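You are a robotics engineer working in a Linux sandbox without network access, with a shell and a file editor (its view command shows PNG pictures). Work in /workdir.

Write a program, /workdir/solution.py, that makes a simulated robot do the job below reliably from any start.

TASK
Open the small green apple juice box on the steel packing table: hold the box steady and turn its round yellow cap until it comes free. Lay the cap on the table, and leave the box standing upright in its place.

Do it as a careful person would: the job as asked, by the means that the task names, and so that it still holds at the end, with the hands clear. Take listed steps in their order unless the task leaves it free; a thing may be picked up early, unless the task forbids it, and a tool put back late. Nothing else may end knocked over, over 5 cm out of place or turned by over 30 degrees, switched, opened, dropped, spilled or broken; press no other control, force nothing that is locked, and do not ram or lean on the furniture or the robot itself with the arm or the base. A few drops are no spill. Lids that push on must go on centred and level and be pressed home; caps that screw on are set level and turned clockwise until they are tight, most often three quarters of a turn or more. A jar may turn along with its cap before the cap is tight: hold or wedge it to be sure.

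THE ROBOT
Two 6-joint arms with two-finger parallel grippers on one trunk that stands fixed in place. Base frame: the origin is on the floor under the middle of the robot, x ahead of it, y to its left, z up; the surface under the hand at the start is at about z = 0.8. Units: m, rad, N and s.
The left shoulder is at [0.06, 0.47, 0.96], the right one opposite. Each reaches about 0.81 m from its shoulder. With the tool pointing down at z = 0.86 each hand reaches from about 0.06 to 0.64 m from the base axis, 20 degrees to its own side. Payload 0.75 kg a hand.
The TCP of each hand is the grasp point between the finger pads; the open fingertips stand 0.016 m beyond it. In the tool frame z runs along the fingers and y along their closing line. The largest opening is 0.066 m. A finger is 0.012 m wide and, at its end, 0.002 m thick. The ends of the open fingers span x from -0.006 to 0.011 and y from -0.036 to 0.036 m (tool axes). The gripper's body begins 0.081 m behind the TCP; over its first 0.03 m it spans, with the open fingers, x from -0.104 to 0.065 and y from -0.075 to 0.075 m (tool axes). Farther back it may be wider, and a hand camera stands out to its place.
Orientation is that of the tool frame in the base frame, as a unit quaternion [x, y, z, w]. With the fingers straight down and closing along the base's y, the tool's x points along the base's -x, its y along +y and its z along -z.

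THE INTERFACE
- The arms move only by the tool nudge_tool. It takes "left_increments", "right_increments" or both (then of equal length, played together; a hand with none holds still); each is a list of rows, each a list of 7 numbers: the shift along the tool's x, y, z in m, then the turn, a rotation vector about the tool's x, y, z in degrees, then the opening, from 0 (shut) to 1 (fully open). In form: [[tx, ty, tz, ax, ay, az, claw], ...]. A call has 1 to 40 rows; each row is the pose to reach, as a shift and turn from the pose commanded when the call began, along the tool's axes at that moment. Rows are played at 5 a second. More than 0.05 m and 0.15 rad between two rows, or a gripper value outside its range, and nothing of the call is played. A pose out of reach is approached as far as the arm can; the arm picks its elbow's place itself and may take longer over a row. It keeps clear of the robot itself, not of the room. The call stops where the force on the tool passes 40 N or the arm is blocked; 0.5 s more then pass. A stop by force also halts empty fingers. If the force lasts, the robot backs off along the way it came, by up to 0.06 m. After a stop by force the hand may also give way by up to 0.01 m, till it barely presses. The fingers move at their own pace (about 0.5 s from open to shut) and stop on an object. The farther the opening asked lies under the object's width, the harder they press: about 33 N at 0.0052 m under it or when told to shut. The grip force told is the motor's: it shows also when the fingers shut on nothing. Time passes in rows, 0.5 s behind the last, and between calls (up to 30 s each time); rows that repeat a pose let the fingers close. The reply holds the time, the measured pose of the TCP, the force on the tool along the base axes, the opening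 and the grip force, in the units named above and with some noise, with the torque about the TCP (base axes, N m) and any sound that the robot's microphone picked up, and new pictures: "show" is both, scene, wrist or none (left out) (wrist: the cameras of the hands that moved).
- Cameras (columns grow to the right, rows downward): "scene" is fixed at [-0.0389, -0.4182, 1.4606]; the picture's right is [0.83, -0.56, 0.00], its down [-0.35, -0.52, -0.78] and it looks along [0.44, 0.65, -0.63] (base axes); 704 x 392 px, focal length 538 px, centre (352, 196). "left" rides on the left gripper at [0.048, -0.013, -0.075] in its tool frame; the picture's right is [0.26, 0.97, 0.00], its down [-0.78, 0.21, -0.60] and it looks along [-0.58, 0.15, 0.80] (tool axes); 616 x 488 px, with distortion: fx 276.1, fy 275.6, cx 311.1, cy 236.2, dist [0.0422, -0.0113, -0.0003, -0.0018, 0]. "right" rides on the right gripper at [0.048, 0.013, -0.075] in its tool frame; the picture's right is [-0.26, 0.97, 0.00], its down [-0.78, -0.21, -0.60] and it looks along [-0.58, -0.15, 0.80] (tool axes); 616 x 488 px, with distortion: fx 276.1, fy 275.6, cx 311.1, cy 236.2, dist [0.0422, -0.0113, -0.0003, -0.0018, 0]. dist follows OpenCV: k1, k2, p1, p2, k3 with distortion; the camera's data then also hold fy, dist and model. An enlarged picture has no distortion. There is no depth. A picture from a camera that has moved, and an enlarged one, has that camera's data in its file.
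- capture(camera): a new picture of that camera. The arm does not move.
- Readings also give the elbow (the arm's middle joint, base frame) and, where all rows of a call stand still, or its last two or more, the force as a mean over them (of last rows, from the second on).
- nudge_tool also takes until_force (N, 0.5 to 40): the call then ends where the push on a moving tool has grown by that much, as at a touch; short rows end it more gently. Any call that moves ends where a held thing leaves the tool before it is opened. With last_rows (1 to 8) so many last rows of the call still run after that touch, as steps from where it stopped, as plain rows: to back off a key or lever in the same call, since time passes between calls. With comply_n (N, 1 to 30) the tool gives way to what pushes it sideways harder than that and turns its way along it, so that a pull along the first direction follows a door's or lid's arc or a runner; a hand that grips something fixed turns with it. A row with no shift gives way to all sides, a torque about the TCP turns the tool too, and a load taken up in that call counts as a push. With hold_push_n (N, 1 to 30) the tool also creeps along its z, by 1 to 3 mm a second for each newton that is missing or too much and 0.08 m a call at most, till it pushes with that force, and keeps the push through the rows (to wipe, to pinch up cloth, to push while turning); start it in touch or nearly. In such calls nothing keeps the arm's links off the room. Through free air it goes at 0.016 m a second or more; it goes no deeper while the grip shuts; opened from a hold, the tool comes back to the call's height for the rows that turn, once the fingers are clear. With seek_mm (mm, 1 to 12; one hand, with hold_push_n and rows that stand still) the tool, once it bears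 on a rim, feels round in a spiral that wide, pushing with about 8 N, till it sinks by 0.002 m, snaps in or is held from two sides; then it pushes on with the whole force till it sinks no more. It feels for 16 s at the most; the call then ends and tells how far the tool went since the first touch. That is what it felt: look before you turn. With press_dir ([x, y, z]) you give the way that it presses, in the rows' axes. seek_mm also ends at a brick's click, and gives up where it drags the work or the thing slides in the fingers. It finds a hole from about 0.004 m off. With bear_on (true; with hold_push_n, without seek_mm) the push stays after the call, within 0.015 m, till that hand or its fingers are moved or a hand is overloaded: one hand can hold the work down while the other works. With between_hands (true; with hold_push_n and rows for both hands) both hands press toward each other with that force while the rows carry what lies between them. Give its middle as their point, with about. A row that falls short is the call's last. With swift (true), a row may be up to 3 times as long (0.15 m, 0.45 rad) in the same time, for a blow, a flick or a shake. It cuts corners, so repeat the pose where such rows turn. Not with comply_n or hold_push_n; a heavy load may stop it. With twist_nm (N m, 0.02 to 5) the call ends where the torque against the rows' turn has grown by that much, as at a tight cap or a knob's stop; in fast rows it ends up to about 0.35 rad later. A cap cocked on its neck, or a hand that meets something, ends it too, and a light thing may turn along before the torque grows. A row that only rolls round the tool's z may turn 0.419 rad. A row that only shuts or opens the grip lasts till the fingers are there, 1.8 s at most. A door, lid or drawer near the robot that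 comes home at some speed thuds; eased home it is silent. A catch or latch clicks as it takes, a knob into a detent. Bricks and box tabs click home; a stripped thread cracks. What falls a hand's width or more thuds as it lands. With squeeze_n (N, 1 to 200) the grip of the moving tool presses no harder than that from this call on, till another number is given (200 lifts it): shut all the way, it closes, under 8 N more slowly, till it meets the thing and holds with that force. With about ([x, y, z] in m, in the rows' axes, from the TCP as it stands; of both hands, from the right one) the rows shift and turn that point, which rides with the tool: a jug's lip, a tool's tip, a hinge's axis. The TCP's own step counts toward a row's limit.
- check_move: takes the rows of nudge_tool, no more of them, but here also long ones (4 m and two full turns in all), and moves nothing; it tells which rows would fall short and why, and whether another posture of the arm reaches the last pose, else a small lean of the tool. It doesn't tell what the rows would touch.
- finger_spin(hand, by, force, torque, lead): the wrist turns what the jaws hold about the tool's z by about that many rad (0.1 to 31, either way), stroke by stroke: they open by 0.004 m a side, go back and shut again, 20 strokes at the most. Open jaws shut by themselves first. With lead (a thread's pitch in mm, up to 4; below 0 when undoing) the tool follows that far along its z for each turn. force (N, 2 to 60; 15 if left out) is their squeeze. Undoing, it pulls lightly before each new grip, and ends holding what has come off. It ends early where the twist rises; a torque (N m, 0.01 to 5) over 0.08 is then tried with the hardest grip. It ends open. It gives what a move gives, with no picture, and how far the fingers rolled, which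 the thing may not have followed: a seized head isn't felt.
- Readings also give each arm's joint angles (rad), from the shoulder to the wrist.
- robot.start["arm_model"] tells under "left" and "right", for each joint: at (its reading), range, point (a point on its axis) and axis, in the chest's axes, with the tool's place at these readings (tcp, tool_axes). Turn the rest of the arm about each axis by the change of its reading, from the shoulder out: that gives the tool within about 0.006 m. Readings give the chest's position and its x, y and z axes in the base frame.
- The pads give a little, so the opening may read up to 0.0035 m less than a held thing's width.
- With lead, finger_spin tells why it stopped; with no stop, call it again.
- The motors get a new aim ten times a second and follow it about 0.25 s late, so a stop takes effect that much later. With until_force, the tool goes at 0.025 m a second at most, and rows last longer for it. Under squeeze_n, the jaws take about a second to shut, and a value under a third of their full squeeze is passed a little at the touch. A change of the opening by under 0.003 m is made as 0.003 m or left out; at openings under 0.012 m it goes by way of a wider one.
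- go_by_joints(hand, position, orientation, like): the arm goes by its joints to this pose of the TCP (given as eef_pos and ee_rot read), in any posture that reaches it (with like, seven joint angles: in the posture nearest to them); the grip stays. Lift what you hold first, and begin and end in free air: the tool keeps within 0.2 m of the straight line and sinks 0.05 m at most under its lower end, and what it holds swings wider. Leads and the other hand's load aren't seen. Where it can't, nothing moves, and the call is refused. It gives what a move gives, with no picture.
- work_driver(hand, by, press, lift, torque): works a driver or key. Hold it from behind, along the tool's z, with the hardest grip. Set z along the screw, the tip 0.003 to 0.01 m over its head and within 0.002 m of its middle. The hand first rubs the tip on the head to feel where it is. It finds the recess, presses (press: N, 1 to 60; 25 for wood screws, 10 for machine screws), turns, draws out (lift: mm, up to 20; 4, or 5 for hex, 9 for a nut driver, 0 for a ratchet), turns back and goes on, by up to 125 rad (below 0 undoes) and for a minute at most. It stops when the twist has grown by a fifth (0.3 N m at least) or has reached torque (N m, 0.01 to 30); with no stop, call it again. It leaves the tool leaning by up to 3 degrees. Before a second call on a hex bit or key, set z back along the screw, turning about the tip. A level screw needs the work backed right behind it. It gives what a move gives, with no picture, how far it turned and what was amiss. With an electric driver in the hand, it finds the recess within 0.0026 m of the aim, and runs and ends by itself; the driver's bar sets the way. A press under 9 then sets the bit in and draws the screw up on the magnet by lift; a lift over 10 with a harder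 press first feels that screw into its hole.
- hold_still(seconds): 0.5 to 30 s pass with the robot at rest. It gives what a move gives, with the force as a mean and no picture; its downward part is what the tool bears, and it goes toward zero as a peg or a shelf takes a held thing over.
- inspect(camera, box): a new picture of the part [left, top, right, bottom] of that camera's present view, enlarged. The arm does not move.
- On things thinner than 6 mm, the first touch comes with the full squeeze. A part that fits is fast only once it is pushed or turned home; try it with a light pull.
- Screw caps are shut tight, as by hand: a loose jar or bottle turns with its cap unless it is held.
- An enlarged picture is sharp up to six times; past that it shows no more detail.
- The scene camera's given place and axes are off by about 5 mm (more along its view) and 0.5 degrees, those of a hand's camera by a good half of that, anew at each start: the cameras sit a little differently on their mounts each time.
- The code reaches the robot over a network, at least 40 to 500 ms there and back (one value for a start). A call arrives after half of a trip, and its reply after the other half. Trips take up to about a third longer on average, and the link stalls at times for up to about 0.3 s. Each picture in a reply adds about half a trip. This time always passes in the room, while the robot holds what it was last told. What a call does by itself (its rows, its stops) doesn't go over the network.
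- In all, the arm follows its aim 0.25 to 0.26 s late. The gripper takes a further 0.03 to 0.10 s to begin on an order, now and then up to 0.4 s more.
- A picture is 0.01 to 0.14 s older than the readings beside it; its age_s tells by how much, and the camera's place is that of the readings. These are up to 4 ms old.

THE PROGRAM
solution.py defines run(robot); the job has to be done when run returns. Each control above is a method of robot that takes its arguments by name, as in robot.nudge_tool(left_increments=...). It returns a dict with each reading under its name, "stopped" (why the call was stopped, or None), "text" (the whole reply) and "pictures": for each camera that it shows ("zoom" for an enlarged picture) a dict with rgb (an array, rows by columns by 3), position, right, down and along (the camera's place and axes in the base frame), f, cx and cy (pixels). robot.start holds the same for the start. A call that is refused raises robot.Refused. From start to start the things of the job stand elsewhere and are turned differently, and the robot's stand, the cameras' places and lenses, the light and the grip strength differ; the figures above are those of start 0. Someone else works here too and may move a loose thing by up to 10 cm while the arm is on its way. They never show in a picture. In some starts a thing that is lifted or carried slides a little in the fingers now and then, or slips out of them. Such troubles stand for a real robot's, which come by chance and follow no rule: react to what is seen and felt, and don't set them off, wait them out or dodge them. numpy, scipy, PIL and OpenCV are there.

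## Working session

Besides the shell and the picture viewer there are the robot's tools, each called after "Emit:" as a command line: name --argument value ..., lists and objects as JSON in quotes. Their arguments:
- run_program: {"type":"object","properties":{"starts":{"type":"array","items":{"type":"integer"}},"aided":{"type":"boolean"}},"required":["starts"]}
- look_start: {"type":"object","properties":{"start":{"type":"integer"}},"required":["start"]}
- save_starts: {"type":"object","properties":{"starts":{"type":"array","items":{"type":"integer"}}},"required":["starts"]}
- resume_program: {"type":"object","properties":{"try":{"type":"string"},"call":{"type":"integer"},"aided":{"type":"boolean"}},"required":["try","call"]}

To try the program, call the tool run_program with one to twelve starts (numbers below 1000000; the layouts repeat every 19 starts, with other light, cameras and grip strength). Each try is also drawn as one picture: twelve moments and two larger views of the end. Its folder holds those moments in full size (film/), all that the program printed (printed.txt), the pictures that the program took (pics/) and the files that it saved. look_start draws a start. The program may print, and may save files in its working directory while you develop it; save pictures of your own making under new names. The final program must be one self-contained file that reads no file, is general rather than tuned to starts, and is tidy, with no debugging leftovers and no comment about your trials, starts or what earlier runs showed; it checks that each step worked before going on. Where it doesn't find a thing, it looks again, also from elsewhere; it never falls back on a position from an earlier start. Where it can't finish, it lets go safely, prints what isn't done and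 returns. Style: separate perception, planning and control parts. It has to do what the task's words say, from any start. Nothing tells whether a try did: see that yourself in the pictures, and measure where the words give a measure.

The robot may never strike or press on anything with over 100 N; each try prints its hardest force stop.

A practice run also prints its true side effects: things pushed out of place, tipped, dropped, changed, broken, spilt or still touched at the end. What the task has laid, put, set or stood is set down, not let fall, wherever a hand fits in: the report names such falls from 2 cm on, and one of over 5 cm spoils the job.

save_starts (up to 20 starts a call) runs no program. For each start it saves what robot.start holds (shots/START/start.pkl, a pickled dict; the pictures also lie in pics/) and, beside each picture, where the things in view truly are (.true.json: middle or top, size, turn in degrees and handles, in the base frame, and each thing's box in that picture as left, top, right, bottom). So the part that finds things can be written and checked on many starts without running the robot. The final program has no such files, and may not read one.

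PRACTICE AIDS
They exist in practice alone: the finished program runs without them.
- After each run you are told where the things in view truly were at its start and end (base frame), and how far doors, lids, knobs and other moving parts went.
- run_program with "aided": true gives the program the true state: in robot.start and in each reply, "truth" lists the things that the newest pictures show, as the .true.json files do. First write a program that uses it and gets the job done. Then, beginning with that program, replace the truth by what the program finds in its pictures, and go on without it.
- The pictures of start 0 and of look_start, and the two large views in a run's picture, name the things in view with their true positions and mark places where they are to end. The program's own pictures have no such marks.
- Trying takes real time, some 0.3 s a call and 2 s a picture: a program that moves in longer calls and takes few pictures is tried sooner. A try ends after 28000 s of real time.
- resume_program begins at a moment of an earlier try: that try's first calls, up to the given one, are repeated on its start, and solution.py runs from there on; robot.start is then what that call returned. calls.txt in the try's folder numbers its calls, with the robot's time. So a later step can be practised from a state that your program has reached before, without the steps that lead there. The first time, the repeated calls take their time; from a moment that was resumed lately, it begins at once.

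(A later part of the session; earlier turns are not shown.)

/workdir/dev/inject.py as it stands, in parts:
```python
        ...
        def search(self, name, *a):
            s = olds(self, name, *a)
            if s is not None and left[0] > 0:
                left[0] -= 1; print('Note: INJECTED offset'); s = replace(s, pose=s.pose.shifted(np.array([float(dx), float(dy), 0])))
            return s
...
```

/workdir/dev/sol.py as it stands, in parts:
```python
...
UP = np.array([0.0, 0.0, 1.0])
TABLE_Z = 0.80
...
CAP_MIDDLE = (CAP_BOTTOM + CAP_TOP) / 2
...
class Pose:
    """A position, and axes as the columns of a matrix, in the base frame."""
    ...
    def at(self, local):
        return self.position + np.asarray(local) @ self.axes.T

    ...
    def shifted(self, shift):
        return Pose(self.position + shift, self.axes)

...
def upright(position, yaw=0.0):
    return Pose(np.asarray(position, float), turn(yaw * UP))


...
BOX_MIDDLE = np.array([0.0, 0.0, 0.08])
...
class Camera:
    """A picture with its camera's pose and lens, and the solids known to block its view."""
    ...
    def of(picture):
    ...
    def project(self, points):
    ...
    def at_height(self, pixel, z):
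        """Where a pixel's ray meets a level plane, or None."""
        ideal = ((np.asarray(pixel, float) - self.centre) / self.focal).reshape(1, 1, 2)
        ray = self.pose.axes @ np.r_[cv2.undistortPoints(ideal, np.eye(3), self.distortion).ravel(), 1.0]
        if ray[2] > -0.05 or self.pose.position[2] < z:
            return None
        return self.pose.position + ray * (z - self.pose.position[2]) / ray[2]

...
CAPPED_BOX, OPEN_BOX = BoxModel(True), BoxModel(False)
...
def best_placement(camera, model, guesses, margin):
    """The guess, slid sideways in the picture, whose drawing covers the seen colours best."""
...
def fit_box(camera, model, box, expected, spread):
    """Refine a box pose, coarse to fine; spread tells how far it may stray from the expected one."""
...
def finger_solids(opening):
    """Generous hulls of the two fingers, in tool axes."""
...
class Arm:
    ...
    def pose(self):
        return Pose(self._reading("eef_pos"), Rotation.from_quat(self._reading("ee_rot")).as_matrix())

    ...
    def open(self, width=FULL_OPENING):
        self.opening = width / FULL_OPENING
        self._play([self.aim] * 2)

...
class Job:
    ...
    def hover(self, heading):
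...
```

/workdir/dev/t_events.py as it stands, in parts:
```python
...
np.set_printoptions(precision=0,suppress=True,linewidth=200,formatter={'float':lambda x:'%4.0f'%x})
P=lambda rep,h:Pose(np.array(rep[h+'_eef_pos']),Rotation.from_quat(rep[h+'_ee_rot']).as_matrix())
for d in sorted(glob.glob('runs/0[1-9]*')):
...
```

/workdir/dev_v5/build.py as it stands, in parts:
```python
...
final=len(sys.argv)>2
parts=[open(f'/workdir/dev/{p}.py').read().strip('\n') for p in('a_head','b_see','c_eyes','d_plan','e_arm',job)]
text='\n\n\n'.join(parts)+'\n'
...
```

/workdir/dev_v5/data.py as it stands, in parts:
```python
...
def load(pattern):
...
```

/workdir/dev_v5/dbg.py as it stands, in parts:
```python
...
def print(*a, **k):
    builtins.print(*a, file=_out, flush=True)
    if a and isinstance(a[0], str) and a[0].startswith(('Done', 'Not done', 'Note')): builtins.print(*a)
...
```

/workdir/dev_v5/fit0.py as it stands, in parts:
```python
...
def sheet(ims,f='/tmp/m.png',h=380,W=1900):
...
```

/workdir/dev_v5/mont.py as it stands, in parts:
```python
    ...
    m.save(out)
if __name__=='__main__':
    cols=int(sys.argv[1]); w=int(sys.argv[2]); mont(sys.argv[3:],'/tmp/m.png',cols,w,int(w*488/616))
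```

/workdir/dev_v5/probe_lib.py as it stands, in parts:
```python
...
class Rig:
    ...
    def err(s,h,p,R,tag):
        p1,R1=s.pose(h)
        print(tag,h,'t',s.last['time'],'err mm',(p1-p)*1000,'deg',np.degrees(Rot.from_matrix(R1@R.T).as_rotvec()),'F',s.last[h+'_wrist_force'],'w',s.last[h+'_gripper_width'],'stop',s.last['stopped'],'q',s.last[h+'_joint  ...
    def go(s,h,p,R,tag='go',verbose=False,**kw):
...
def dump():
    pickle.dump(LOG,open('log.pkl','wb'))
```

View /workdir/runs/052_start600060/film.png

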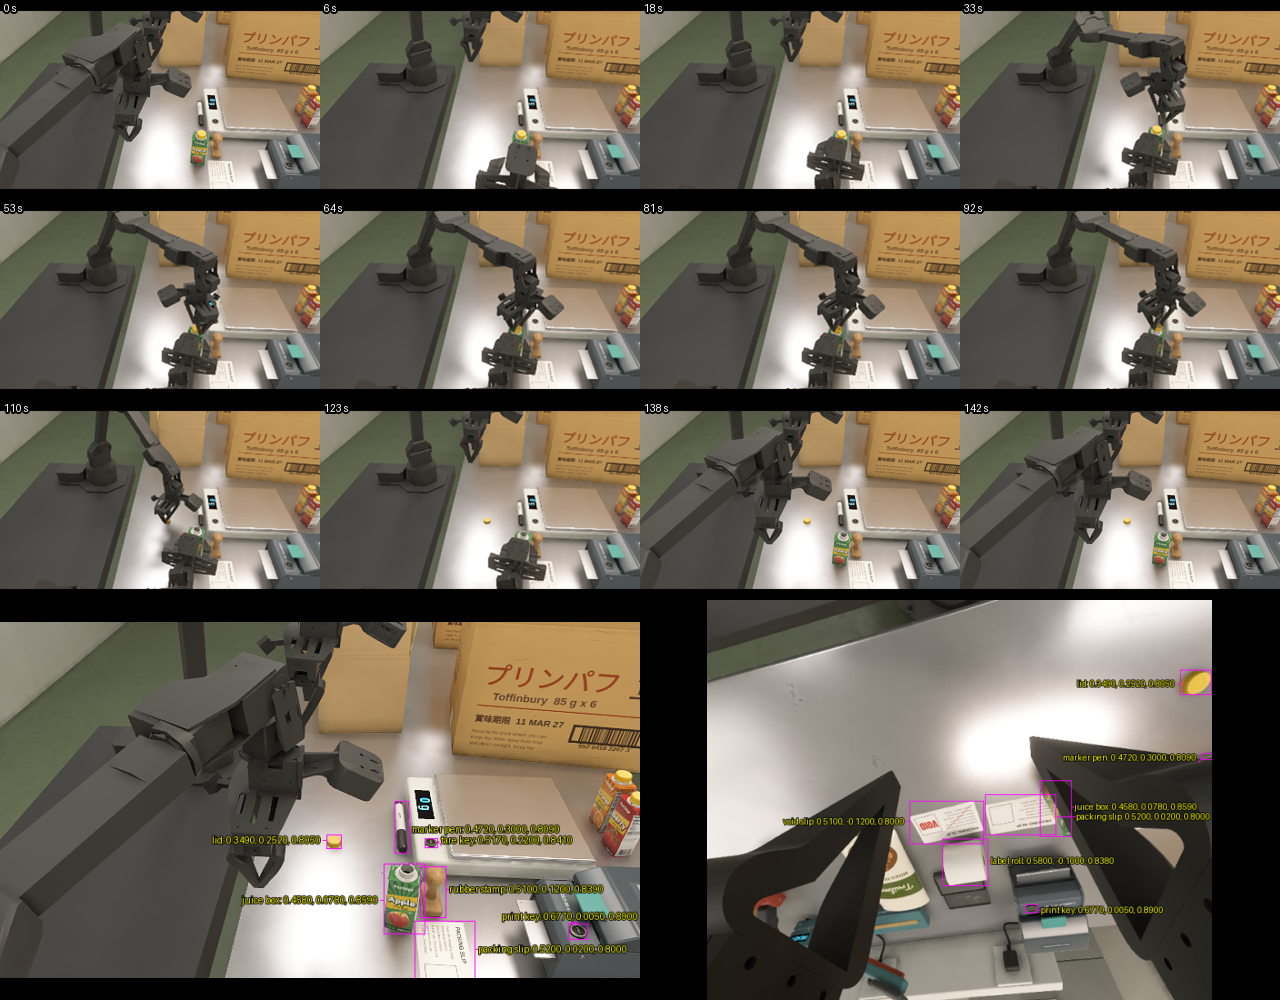

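```bash
cd /workdir; grep -E "match|cap in hand|pull " runs/052_start600098/debug.txt | cut -c1-170; echo; grep -B3 -A5 "out of reach" runs/052_start600063/debug.txt | cut -c1-290; echo; grep -E "match" runs/052_start600076/debug.txt | cut -c1-170
```

```text
search scene capped True #2: mid [446.   97.9 880. ] yaw 167.9 lean [ 0.1 -0.1] match 0.94 
search scene capped True #5: mid [443.   32.9 879.9] yaw 79.0 lean [-0.  0.] match 0.49 
track right #7: mid [443.3  90.9 869.5] yaw 169.5 lean [0.9 3. ] match 0.90 moved [ -2.7  -6.9 -10.5] deg [-3.   0.9  1.6]
track right #9: mid [444.6  91.8 873. ] yaw 167.9 lean [1.2 2.5] match 0.91 moved [1.3 0.8 3.5] deg [ 0.5  0.2 -1.6]
track right #11: mid [445.6  91.6 875.8] yaw 166.0 lean [1.3 2.7] match 0.91 moved [ 1.  -0.2  2.8] deg [-0.2  0.1 -2. ]
track left #19: mid [462.1  68.8 891.6] yaw 168.1 lean [-0.7  1.9] match 0.99 moved [ 16.1 -29.   11.6] deg [-1.9 -0.7  0.1]
top left #23: mid [458.1  63.  884.7] yaw 168.3 lean [-1.5  5.2] match 1.00 moved [-4.  -5.8 -6.9] deg [-3.3 -0.8  0.2]
top left #26: mid [447.1  72.8 870. ] yaw 169.1 lean [-0.3  3.9] match 1.00 moved [-11.    9.8 -14.7] deg [1.3 1.3 0.8]
cap in hand [ 2.4 -2.  15. ]
top left #37: mid [452.4  70.6 883.6] yaw 168.6 lean [-2.   5.9] match 1.00 moved [ 4.6 -1.4 13.5] deg [-0.7 -0.5  0.2]
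cap in hand [ 2.2 -1.6 13. ]
top left #49: mid [451.8  70.5 882.7] yaw 168.5 lean [-1.7  5.8] match 1.00 moved [-0.3 -0.6 -0.9] deg [-0.7 -0.1  0.2]
cap in hand [-0.   1.7 10.1]
top left #62: mid [451.3  71.2 882.7] yaw 168.4 lean [-1.7  5.4] match 1.00 moved [-0.5  0.3  0.1] deg [-0.2 -0.1  0.1]
cap in hand [ 0.1  0.1 12.1]
pull 9.400000000000075 0.10000000000010001
pull 22.10000000000001 0.0
pull 32.2 0.0
top left #80: mid [455.4  70.7 885.6] yaw 168.4 lean [-2.3  4.4] match 1.00 moved [ 4.2 -0.6  2.9] deg [ 0.8 -0.7  0.1]
search scene capped False #105: mid [447.4 101.3 880. ] yaw 166.7 lean [ 0.  -0.1] match 0.93 

   #20 t23.9 nudge r n8  p[ 299.2  -69.8 1028.8] F[12.9 20.3  7.1] M[-0.41, 0.15, -0.02] w45.9 g0 q6 0.01 
      TRUTH juice box [0.351, 0.001, 0.859] yaw -100.0 tilt 1 lid [0.352, 0.001, 0.916] yaw -100.0 tilt 1
track right #21: mid [348.7  10.  872.8] yaw 83.5 lean [1.8 2.2] match 0.96 moved [ 8.8 12.3 -7.2] deg [-2.2  1.8 -0.5]
   #22 t26.2 nudge r n6  p[347.9   9.4 971.5] F[ -9.9 -17.3  -4.1] M[0.37, -0.15, -0.01] w45.9 g0 q6 -0.67 right hand out of reach, approached as far as the arm can: row 6 (row 6: the arm is stretched; short by 0.006 m and 0.035 rad)
   #23 t27.1 go_by r n0  p[348.    9.2 957.2] F[ 6.  10.8  3. ] M[-0.34, 0.19, -0.02] w45.9 g0 q6 -0.67 
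top right #25: mid [349.9   4.  878.5] yaw 82.9 lean [ 1.3 -0.5] match 1.00 moved [ 1.2 -6.1  5.7] deg [ 2.7 -0.5 -0.6]
   #26 t28.7 nudge r n2  p[350.9   2.6 918. ] F[17.9 30.3  2.3] M[-0.27, 0.1, 0.01] w45.9 g0 q6 -0.73 
   #27 t29.5 nudge r n1  p[350.6   4.2 934.8] F[-4.1 -7.  -8. ] M[0.25, -0.24, 0.02] w45.9 g0 q6 -0.73 
top right #29: mid [350.    3.2 879.1] yaw 82.9 lean [0.6 0.3] match 0.99 moved [ 0.1 -0.8  0.6] deg [-0.8 -0.7 -0. ]

search scene capped True #2: mid [395.8 -26.  880. ] yaw 128.9 lean [-0. -0.] match 0.94 
search scene capped True #5: mid [395.8 -25.9 880. ] yaw 128.8 lean [-0. -0.] match 0.94 
track left #7: mid [404.8 -27.5 867.9] yaw 127.7 lean [ 1.2 -0.6] match 0.99 moved [  9.   -1.5 -12.1] deg [ 0.5  1.2 -1.2]
track left #9: mid [404.1 -24.3 870.4] yaw 127.5 lean [ 3.6 -2.3] match 0.95 moved [-0.7  3.2  2.5] deg [ 1.7  2.4 -0.1]
track left #11: mid [404.1 -25.7 872.6] yaw 125.6 lean [ 3.6 -2.6] match 0.91 moved [-0.  -1.4  2.1] deg [ 0.1  0.1 -1.9]
track right #21: mid [398.9 -45.6 829.9] yaw 126.7 lean [2.7 2.1] match 0.75 moved [ 18.2   0.2 -50.1] deg [-2.2  2.7 -2.2]
top right #24: mid [384.  -54.9 881.1] yaw 123.1 lean [3.5 2.2] match 0.99 moved [-14.9  -9.2  51.2] deg [-0.2  0.7 -3.6]
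top right #28: mid [382.4 -55.8 879.9] yaw 121.3 lean [3.8 0.5] match 0.98 moved [-1.6 -1.  -1.1] deg [ 1.5  0.2 -1.8]
top right #39: mid [383.6 -57.  879.7] yaw 121.6 lean [2.3 0.6] match 0.98 moved [ 1.  -0.2 -0.3] deg [ 1.5 -1.3 -1.5]
top right #48: mid [383.9 -57.5 879.8] yaw 121.4 lean [2.7 0.5] match 0.97 moved [1.1 0.5 0. ] deg [ 1.6 -0.9 -1.7]
top right #64: mid [383.  -59.  881.1] yaw 122.8 lean [2.4 2.1] match 0.99 moved [-0.4 -0.4  1.3] deg [ 0.1 -1.1 -0.3]
search scene capped False #92: mid [395.2 -23.6 880. ] yaw 127.3 lean [-0.1 -0. ] match 0.93 
```

View /workdir/runs/052_start600098/sheet.png

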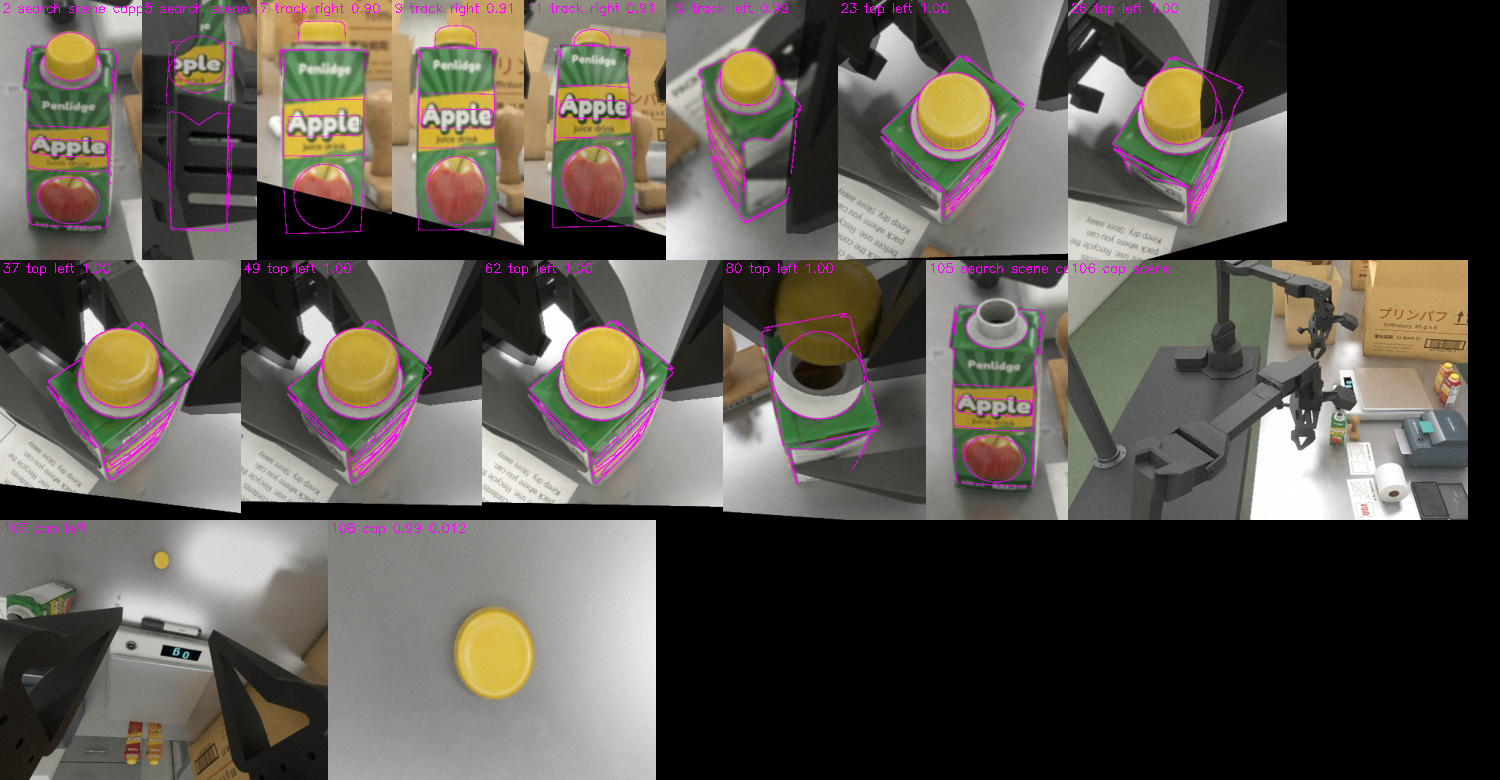

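```bash
cd /workdir; sed -n '/#17 /,/#30 /p' runs/052_start600076/debug.txt | cut -c1-190; python3 - <<'EOF'
import re,glob,numpy as np
rows=[]
for f in sorted(glob.glob('/workdir/runs/0*/debug.txt')):
    L=open(f).read().split('\n')
    for i,l in enumerate(L):
        if l.startswith('track'):
            nxt=next((m for m in L[i+1:] if m.startswith(('track','top','search'))),'')
            if nxt.startswith('top'):
                m=re.search(r'match (\S+) moved \[(.*?)\]',l); n=re.search(r'match (\S+) moved \[(.*?)\]',nxt)
                rows.append((f.split('/')[3],float(m[1]),np.array(m[2].split(),float),np.array(n[2].split(),float)))
print(len(rows))
M=np.array([r[1] for r in rows]); A=np.array([r[2] for r in rows]); B=np.array([r[3] for r in rows])
print('match pct',np.percentile(M,[0,1,5,25,50])); print('track dz pct',np.percentile(A[:,2],[0,1,5,50,95,99,100])); print('next dz',np.percentile(B[:,2],[0,1,5,50,95,99,100])); print('next dxy',np.percentile(np.hypot(*B[:,:2].T),[50,95,99,100]))
print('total dz',np.percentile(A[:,2]+B[:,2],[0,1,5,50,95,99,100]))
for r in sorted(rows,key=lambda r:r[1])[:10]: print(r)
print()
for r in sorted(rows,key=lambda r:-abs(r[3][2]))[:8]: print(r)
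EOF
cd /workdir; python3 - <<'EOF'
import pickle,cv2
L=pickle.load(open('runs/052_start600076/log.pkl','rb'))
im=L[21][2]['pictures']['right']['rgb']; s=cv2.imread('runs/052_start600076/sheet.png')[:260]
import numpy as np
out=np.zeros((488+260,1500,3),np.uint8); out[:488,:616]=im[...,::-1]; out[488:]=s; cv2.imwrite('/tmp/t76.png',out)
EOF
```

```text
   #17 t17.0 nudge l n1  p[391.4 -43.  861.6] F[-6.7 11.1 12.9] M[0.22, 0.25, 0.04] w36.8 g18 q6 -0.02 
      TRUTH juice box [0.381, -0.05, 0.859] yaw -54.0 tilt 0 lid [0.381, -0.051, 0.916] yaw -54.0 tilt 0
   #19 t18.3 nudge r n2  p[ 305.1 -179.8 1067.3] F[-0.5  0.   0.1] M[-0.08, 0.07, 0.0] w46.0 g0 q6 0.87 
      TRUTH juice box [0.381, -0.051, 0.859] yaw -54.0 tilt 0 lid [0.381, -0.051, 0.916] yaw -54.0 tilt 0
   #20 t20.5 nudge r n8  p[ 332.2 -107.4 1027.9] F[-10.5 -16.3  -7.5] M[0.13, -0.17, -0.02] w46.0 g0 q6 0.01 
      TRUTH juice box [0.381, -0.051, 0.859] yaw -55.0 tilt 0 lid [0.381, -0.051, 0.916] yaw -55.0 tilt 0
track right #21: mid [398.9 -45.6 829.9] yaw 126.7 lean [2.7 2.1] match 0.75 moved [ 18.2   0.2 -50.1] deg [-2.2  2.7 -2.2]
   #22 t22.6 nudge r n6  p[402.2 -42.3 922.2] F[-21.  -23.6   1. ] M[0.13, 0.02, 0.01] w46.4 g1 q6 -0.32 
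      TRUTH juice box [0.382, -0.051, 0.859] yaw -55.0 tilt 1 lid [0.383, -0.05, 0.916] yaw -55.0 tilt 1
top right #24: mid [384.  -54.9 881.1] yaw 123.1 lean [3.5 2.2] match 0.99 moved [-14.9  -9.2  51.2] deg [-0.2  0.7 -3.6]
   #25 t24.1 nudge r n2  p[388.8 -49.1 925.5] F[20.9 25.3  3.5] M[-0.23, 0.18, 0.04] w46.0 g0 q6 -0.30 
      TRUTH juice box [0.381, -0.051, 0.859] yaw -55.0 tilt 0 lid [0.381, -0.051, 0.916] yaw -55.0 tilt 0
   #26 t24.8 nudge r n1  p[390.7 -54.6 934.7] F[18.6 24.   2. ] M[0.22, -0.17, -0.02] w46.0 g0 q6 -0.31 
top right #28: mid [382.4 -55.8 879.9] yaw 121.3 lean [3.8 0.5] match 0.98 moved [-1.6 -1.  -1.1] deg [ 1.5  0.2 -1.8]
   #29 t26.0 nudge r n1  p[386.8 -52.2 931.4] F[18.  22.2  3.6] M[-0.24, 0.19, 0.04] w46.0 g0 q6 -0.30 
   #30 t26.7 nudge r n1  p[385.5 -53.6 927.3] F[18.  21.5  1.2] M[0.15, -0.13, 0.04] w46.0 g0 q6 -0.30 
155
match pct [0.75   0.7716 0.81   0.87   0.92  ]
track dz pct [-50.1   -43.044 -26.34   -2.4    11.26   11.746  12.4  ]
next dz [-12.8    -9.992  -8.83    2.2    26.78   42.606  51.2  ]
next dxy [ 4.81663783 17.02363136 24.48930571 28.96135356]
total dz [-6.    -5.346 -2.44   0.1    3.43  32.618 38.3  ]
('010_start16', 0.75, array([ 13.1,  13. , -15.8]), array([-4.7, -3.4,  9.8]))
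('052_start600076', 0.75, array([ 18.2,   0.2, -50.1]), array([-14.9,  -9.2,  51.2]))
('052_start600057', 0.79, array([ 21.8,  10.6, -38.1]), array([-16.1,  -8.3,  37.1]))
('013_start14', 0.8, array([-9.6,  8.3, -7.3]), array([ 4.4, -1.2,  8.2]))
('010_start14', 0.81, array([ -7.2,  13.1, -12.7]), array([ 2.7, -3.3, 13.3]))
('014_start14', 0.81, array([-9.6,  8.4, -9.2]), array([ 3.1, -2.2, 10.2]))
('016_start14', 0.81, array([-9.3,  7. , -5.6]), array([ 4.3, -0.6,  6.4]))
('020_start14', 0.81, array([-8.6,  6.9, -5.7]), array([ 4.5, -0.8,  6.6]))
('049_start600031', 0.81, array([ 24.9,  -1.1, -20.1]), array([-15.2,  -1. ,  18.4]))
('049_start600033', 0.81, array([ 27.3,   3.1, -46.5]), array([-20.5, -15.3,  45.9]))

('052_start600076', 0.75, array([ 18.2,   0.2, -50.1]), array([-14.9,  -9.2,  51.2]))
('049_start600033', 0.81, array([ 27.3,   3.1, -46.5]), array([-20.5, -15.3,  45.9]))
('011_start108', 0.84, array([ 26.1,   1.3, -40.1]), array([-12.6,  -9.4,  39.8]))
('052_start600057', 0.79, array([ 21.8,  10.6, -38.1]), array([-16.1,  -8.3,  37.1]))
('032_start13', 0.86, array([  2.8,   4.7, -29.4]), array([-9. , -7.1, 29.7]))
('011_start104', 0.82, array([  3.5,  -2.4, -29.6]), array([-5.8, -8.9, 29.5]))
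('019_start3099', 0.99, array([  3.4, -14.5,   9.7]), array([ 14.2, -18.8,  28.6]))
('011_start110', 0.88, array([  6.2,  -2.8, -26.1]), array([-5.2, -9.8, 27.9]))
```

View /tmp/t76.png

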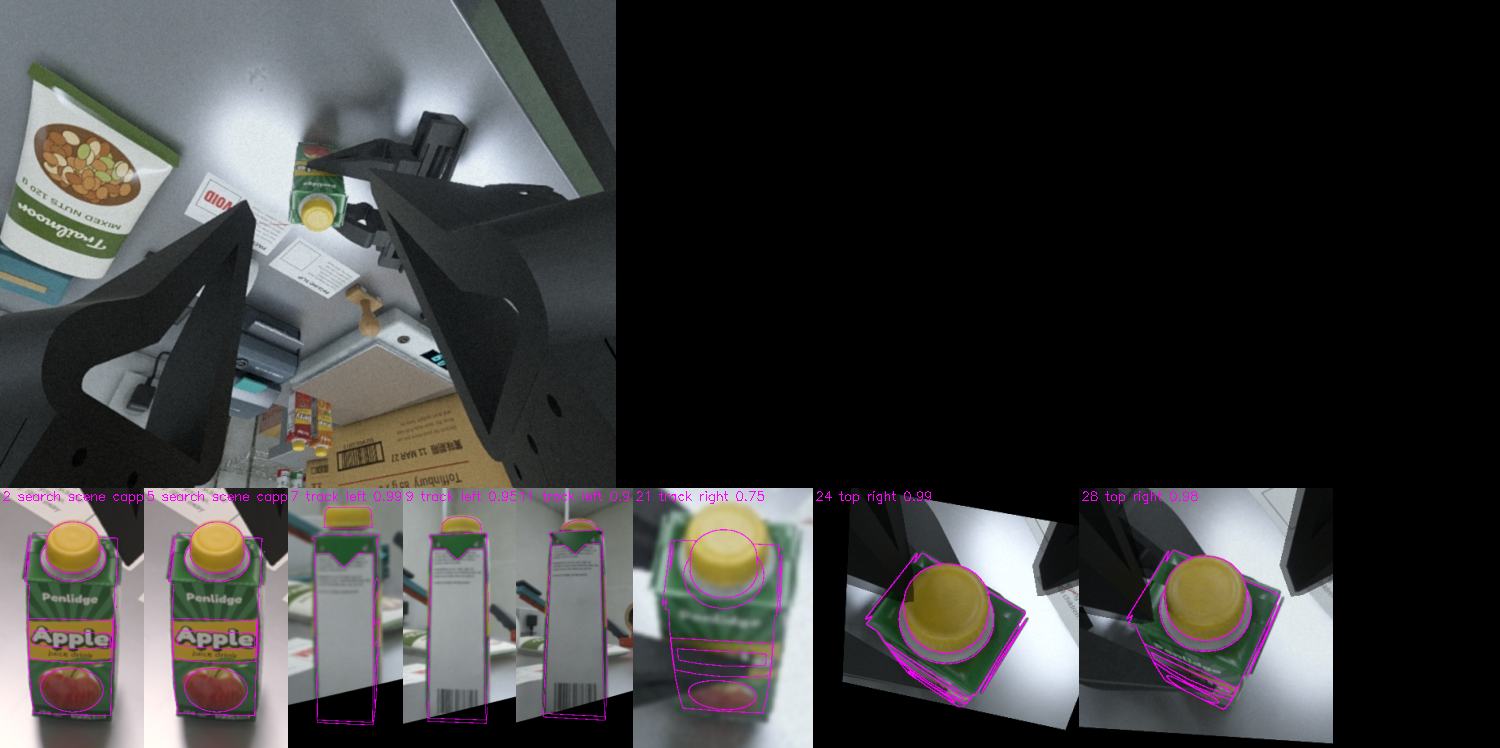

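```bash
cd /workdir; cat > dev/t_hover.py <<'EOF'
import sys,re,glob,pickle; sys.path.insert(0,'/workdir/dev')
from sol import *
from multiprocessing import Pool
def parse(l):
    m=re.search(r'(left|right) #(\d+): mid \[(.*?)\] yaw (\S+) lean \[(.*?)\] match (\S+) moved \[(.*?)\] deg \[(.*?)\]',l)
    v=lambda s:np.array(s.split(),float)
    return m[1],int(m[2]),v(m[3])/1e3,np.radians(float(m[4])),v(m[7])/1e3,np.radians(v(m[8])),float(m[6]),np.radians(v(m[5]))
def on_table(camera,box):
    middle=camera.at_height(camera.project(box.at(BOX_MIDDLE)),TABLE_Z+BOX_MIDDLE[2])
    return box if middle is None else Pose(middle-BOX_MIDDLE,box.axes)
def one(f):
    T=open(f).read().split('\n'); out=[]
    for i,l in enumerate(T):
        if l.startswith('track'):
            nxt=next((m for m in T[i+1:] if m.startswith(('track','top','search'))),'')
            if not nxt.startswith('top'): continue
            try:
                side,k,mid,yaw,moved,deg,match,_=parse(l); top=parse(nxt)
                L=pickle.load(open(f.replace('debug.txt','log.pkl'),'rb'))
                mount=np.array(re.search(r'mount %s \[(.*?)\]'%side,'\n'.join(T))[1].split(),float)/1e3
            except Exception as e: continue
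            rep=next(r for n,kw,r in L[k::-1] if side+'_eef_pos' in r)
            tool=Pose(np.array(rep[side+'_eef_pos']),Rotation.from_quat(rep[side+'_ee_rot']).as_matrix())
            c=Camera.of(L[k][2]['pictures'][side])
            c=replace(c,pose=c.pose.shifted(tool.axes@mount),blockers=tuple(tool.at(s) for s in finger_solids(rep[side+'_gripper_width'])))
            e=upright(np.r_[(mid-moved)[:2],TABLE_Z],yaw-deg[2])
            capz=CAP_MIDDLE-BOX_MIDDLE[2]
            truth=top[2]+np.r_[top[7]*capz,capz]
            res=[np.r_[(mid+[0,0,capz]-truth)*1e3,match]]
            g=on_table(c,best_placement(c,CAPPED_BOX,[e],0.8))
            for sp in ([1,1,1e-4,1e-3,1e-3,.015],[1,1,1e-4,.03,.03,.015],[1,1,5e-4,.005,.005,.015],[1,1,1e-4,1e-3,1e-3,1]):
                s=fit_box(c,CAPPED_BOX,g,g,np.array(sp)); res.append(np.r_[(s.pose.at(CAP_MIDDLE*UP)-truth)*1e3,s.match])
            out.append((f.split('/')[1],np.array(res)))
            break
    return out
if __name__=='__main__':
    with Pool(8) as p: R=sum(p.map(one,sorted(glob.glob('runs/0*/debug.txt'))),[])
    pickle.dump(R,open('/tmp/hover.pkl','wb'))
    np.set_printoptions(precision=2,suppress=True,linewidth=200)
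    A=np.array([r[1] for r in R]); print(len(A))
    for v in range(A.shape[1]):
        print(v,'xy',np.percentile(np.hypot(A[:,v,0],A[:,v,1]),[50,90,97,100]),'z',np.percentile(A[:,v,2],[0,3,50,97,100]),'match',np.percentile(A[:,v,3],[0,3,10,50]))
    for r in sorted(R,key=lambda r:-np.hypot(*r[1][1,:2]))[:6]: print(r[0],r[1].round(1).tolist())
    for r in sorted(R,key=lambda r:r[1][1,3])[:4]: print(r[0],r[1][:,3])
EOF
nproc; OMP_NUM_THREADS=1 timeout 560 python3 dev/t_hover.py
```

```text
2
151
0 xy [ 5.5  11.57 17.51 22.81] z [-51.2  -29.65  -3.1    9.4   12.9 ] match [0.75 0.81 0.84 0.92]
1 xy [ 5.8   8.55 10.   14.67] z [-38.25  -7.5   -0.01   4.46   5.97] match [0.78 0.83 0.86 0.92]
2 xy [ 5.61  8.18  9.9  14.69] z [-38.24  -7.49  -0.03   4.38   5.89] match [0.77 0.8  0.84 0.92]
3 xy [ 5.42  8.37  9.76 15.39] z [-37.02  -5.72  -0.22   3.77   5.23] match [0.79 0.83 0.86 0.92]
4 xy [ 5.83  8.6   9.94 14.62] z [-38.25  -7.49   0.03   4.46   5.97] match [0.79 0.84 0.86 0.92]
050_start600041 [[-13.4, 18.4, -26.4, 1.0], [-8.0, 12.3, -37.1, 1.0], [-8.1, 12.3, -37.2, 1.0], [-8.5, 12.8, -36.2, 1.0], [-8.1, 12.2, -37.2, 1.0]]
052_start600098 [[4.9, 2.6, 6.9, 1.0], [11.2, -2.3, -4.7, 1.0], [11.2, -2.2, -4.7, 1.0], [10.4, -1.6, -3.3, 1.0], [11.1, -2.2, -4.6, 1.0]]
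018_start2 [[5.5, 1.9, 9.9, 1.0], [10.7, -3.0, -0.8, 1.0], [10.7, -3.0, -0.9, 1.0], [9.9, -2.3, 0.7, 1.0], [10.7, -3.0, -0.8, 1.0]]
019_start3099 [[-10.2, 14.2, -28.6, 1.0], [-5.6, 9.5, -38.2, 1.0], [-5.6, 9.6, -38.2, 1.0], [-6.1, 10.1, -37.0, 1.0], [-5.6, 9.5, -38.2, 1.0]]
052_start600079 [[2.9, -1.1, 9.8, 1.0], [8.9, -4.6, -1.2, 1.0], [9.0, -4.6, -1.2, 1.0], [8.2, -4.0, 0.3, 1.0], [9.0, -4.6, -1.2, 1.0]]
048_start600012 [[18.8, 0.3, -15.1, 0.8], [8.2, -5.7, 2.9, 0.9], [7.3, -6.3, 2.9, 0.9], [9.2, -5.1, 0.6, 0.9], [8.1, -5.6, 2.9, 0.9]]
052_start600076 [0.75 0.78 0.78 0.79 0.79]
010_start14 [0.81 0.79 0.81 0.8  0.9 ]
052_start600057 [0.79 0.81 0.82 0.82 0.81]
050_start600036 [0.93 0.82 0.93 0.81 0.97]
```

```bash
cd /workdir; ls; ls dev; cat dev/c_eyes.py
```

```text
dev
dev_v1
dev_v2
dev_v3
dev_v4
dev_v5
pics
runs
shots
solution.py
start0
a_head.py
b_see.py
build.py
build_inj.py
c_eyes.py
d_plan.py
data.py
dbg.py
e_arm.py
f_job.py
fit0.py
inject.py
kin.py
m1.py
m2.py
mont.py
p1.py
p2.py
p3.py
probe_lib.py
sol.py
t_cap.py
t_cap2.py
t_col.py
t_depth.py
t_dist.py
t_dump.py
t_events.py
t_expo.py
t_fing.py
t_fit.py
t_fric.py
t_held.py
t_held2.py
t_hover.py
t_map.py
t_plans.py
t_reach.py
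t_see.py
t_servo.py
t_shape.py
t_shape2.py
t_shape3.py
t_slide.py
t_slip.py
t_stiff.py
t_sum.py
x_stick.py
class Eyes:
    """Takes pictures and finds things in them. A hand's camera gives places as that hand reads them."""

    ON_TABLE = np.array([1, 1, 1e-4, 1e-3, 1e-3, 1])
    NEAR_TABLE = np.array([1, 1, 0.01, 0.03, 0.03, 1])
    PURE, PALE = 0.7, 0.35  # Pure yellow leaves out the cap's reflection in the steel; pale takes in glare.

    def __init__(self, robot, arms):
        self.robot, self.arms = robot, arms
        self.mounts = {}
        for side, arm in arms.items():
            camera = Camera.of(robot.start["pictures"][side])
            self.mounts[side] = mount_error(replace(camera, pose=arm.pose.sees(camera.pose)), arm.width)
            print("mount", side, self.mounts[side] * 1e3)  # DBG

    def _camera(self, name, picture):
        camera = Camera.of(picture)
        if name == "scene":
            return camera
        tool, width = self.arms[name].pose, self.arms[name].width
        fingers = tuple(tool.at(solid) for solid in finger_solids(width))
        return replace(camera, pose=camera.pose.shifted(tool.axes @ self.mounts[name]), blockers=fingers)

    def view(self, name):
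        return self._camera(name, self.robot.capture(camera=name)["pictures"][name])

    def close_view(self, name, view, point, radius):
        """An enlarged picture round a point, or the plain view where that would gain nothing."""
        middle = view.project(point)
        half = radius * view.focal[0] / max(view.pose.local(point)[2], 1e-3)
        low, high = np.maximum(middle - half, 0), np.minimum(middle + half, view.size)
        if np.min(high - low) < 12 or half > view.size[1] / 2:
            return view
        reply = self.robot.inspect(camera=name, box=[int(edge) for edge in (*low, *high)])
        return self._camera(name, reply["pictures"]["zoom"])

    def _fit_anew(self, camera, model, place, spread):
        box = upright(place)
        for margin in (0.6, 0.25):
            guesses = [upright(box.position, yaw) for yaw in np.radians(np.arange(0, 180, 15))]
            guess = best_placement(camera, model, guesses, margin)
            middle = camera.at_height(camera.project(guess.at(BOX_MIDDLE)), TABLE_Z + BOX_MIDDLE[2])
            box = guess if middle is None else Pose(middle - BOX_MIDDLE, guess.axes)
        return fit_box(camera, model, box, box, spread)

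    def search(self, name, models=(CAPPED_BOX,)):
        """Look for the box anywhere in a camera's view."""
        view = self.view(name)
        spread = self.ON_TABLE if name == "scene" else self.NEAR_TABLE

        def best_of(camera, places):
            found = [self._fit_anew(camera, model, place, spread) for place in places for model in models]
            return max(found, key=lambda sighting: sighting.match, default=None)

        best = best_of(view, box_candidates(view))
        if best is not None:
            best = best_of(self.close_view(name, view, best.pose.at(BOX_MIDDLE), 0.11), [best.pose.position])
        if best is not None: report("search %s capped %s" % (name, best.capped), best, CAPPED_BOX if best.capped else OPEN_BOX)  # DBG
        return best if best is not None and best.good else None

    def track(self, name, expected, slack):
        """Look for the box within slack of where it is expected."""
        view = self.view(name)
        ray = unit(expected.at(BOX_MIDDLE) - view.pose.position)
        guesses = [expected.shifted(depth * slack * ray) for depth in (0, -0.5, 0.5, -1, 1)]
        guess = best_placement(view, CAPPED_BOX, guesses, 0.2 + slack / 0.07)
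        sighting = fit_box(view, CAPPED_BOX, guess, expected, np.r_[[slack] * 3, 0.03, 0.03, 0.015])
        report("track " + name, sighting, CAPPED_BOX, expected)  # DBG
        return sighting if sighting.good else None

    def study_top(self, name, expected, model, hidden=()):
        """Fit the box's top precisely, in an enlarged picture from above."""
        view = self.close_view(name, self.view(name), expected.at(BOX_HEIGHT * UP), 0.055)
        view = replace(view, blockers=(*view.blockers, *hidden))
        guess = best_placement(view, model, [expected], 0.4)
        sighting = fit_box(view, model, guess, expected, np.array([0.02, 0.02, 0.02, 0.04, 0.04, 0.2]))
        report("top " + name, sighting, model, expected)  # DBG
        return sighting if sighting.good else None

    def find_cap(self, name, near, radius):
        """Where the cap lies flat on the table within a radius of a place, or None."""
        view = self.view(name)
        patches = [cap.place for cap in loose_caps(view, self.PALE) if np.linalg.norm(cap.place - near) < radius]
        snap("cap " + name, view.rgb); print("patches", name, [p * 1e3 for p in patches], "near", near * 1e3)  # DBG
        for patch in sorted(patches, key=lambda patch: np.linalg.norm(patch - near))[:4]:
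            close = self.close_view(name, view, patch, 0.045)
            for cap in loose_caps(close, self.PURE) + loose_caps(close, self.PALE):
                snap("cap %.2f %.3f" % (cap.size, cap.misfit), close.rgb); print("cap", cap.place * 1e3, "size %.2f misfit %.3f" % (cap.size, cap.misfit))  # DBG
                if cap.good and np.linalg.norm(cap.place - patch) < 0.02:
                    return cap.place
        return None

    def cap_clings(self, name):
        """Whether the cap, let go on the table, has gone aside with one of the fingers."""
        offsets = [self.arms[name].pose.local(cap.place) for cap in loose_caps(self.view(name), self.PALE)]
        print("released", [offset * 1e3 for offset in offsets])  # DBG
        return any(abs(ahead) < 0.02 and 0.006 < abs(aside) < 0.025 for ahead, aside, _ in offsets)
```

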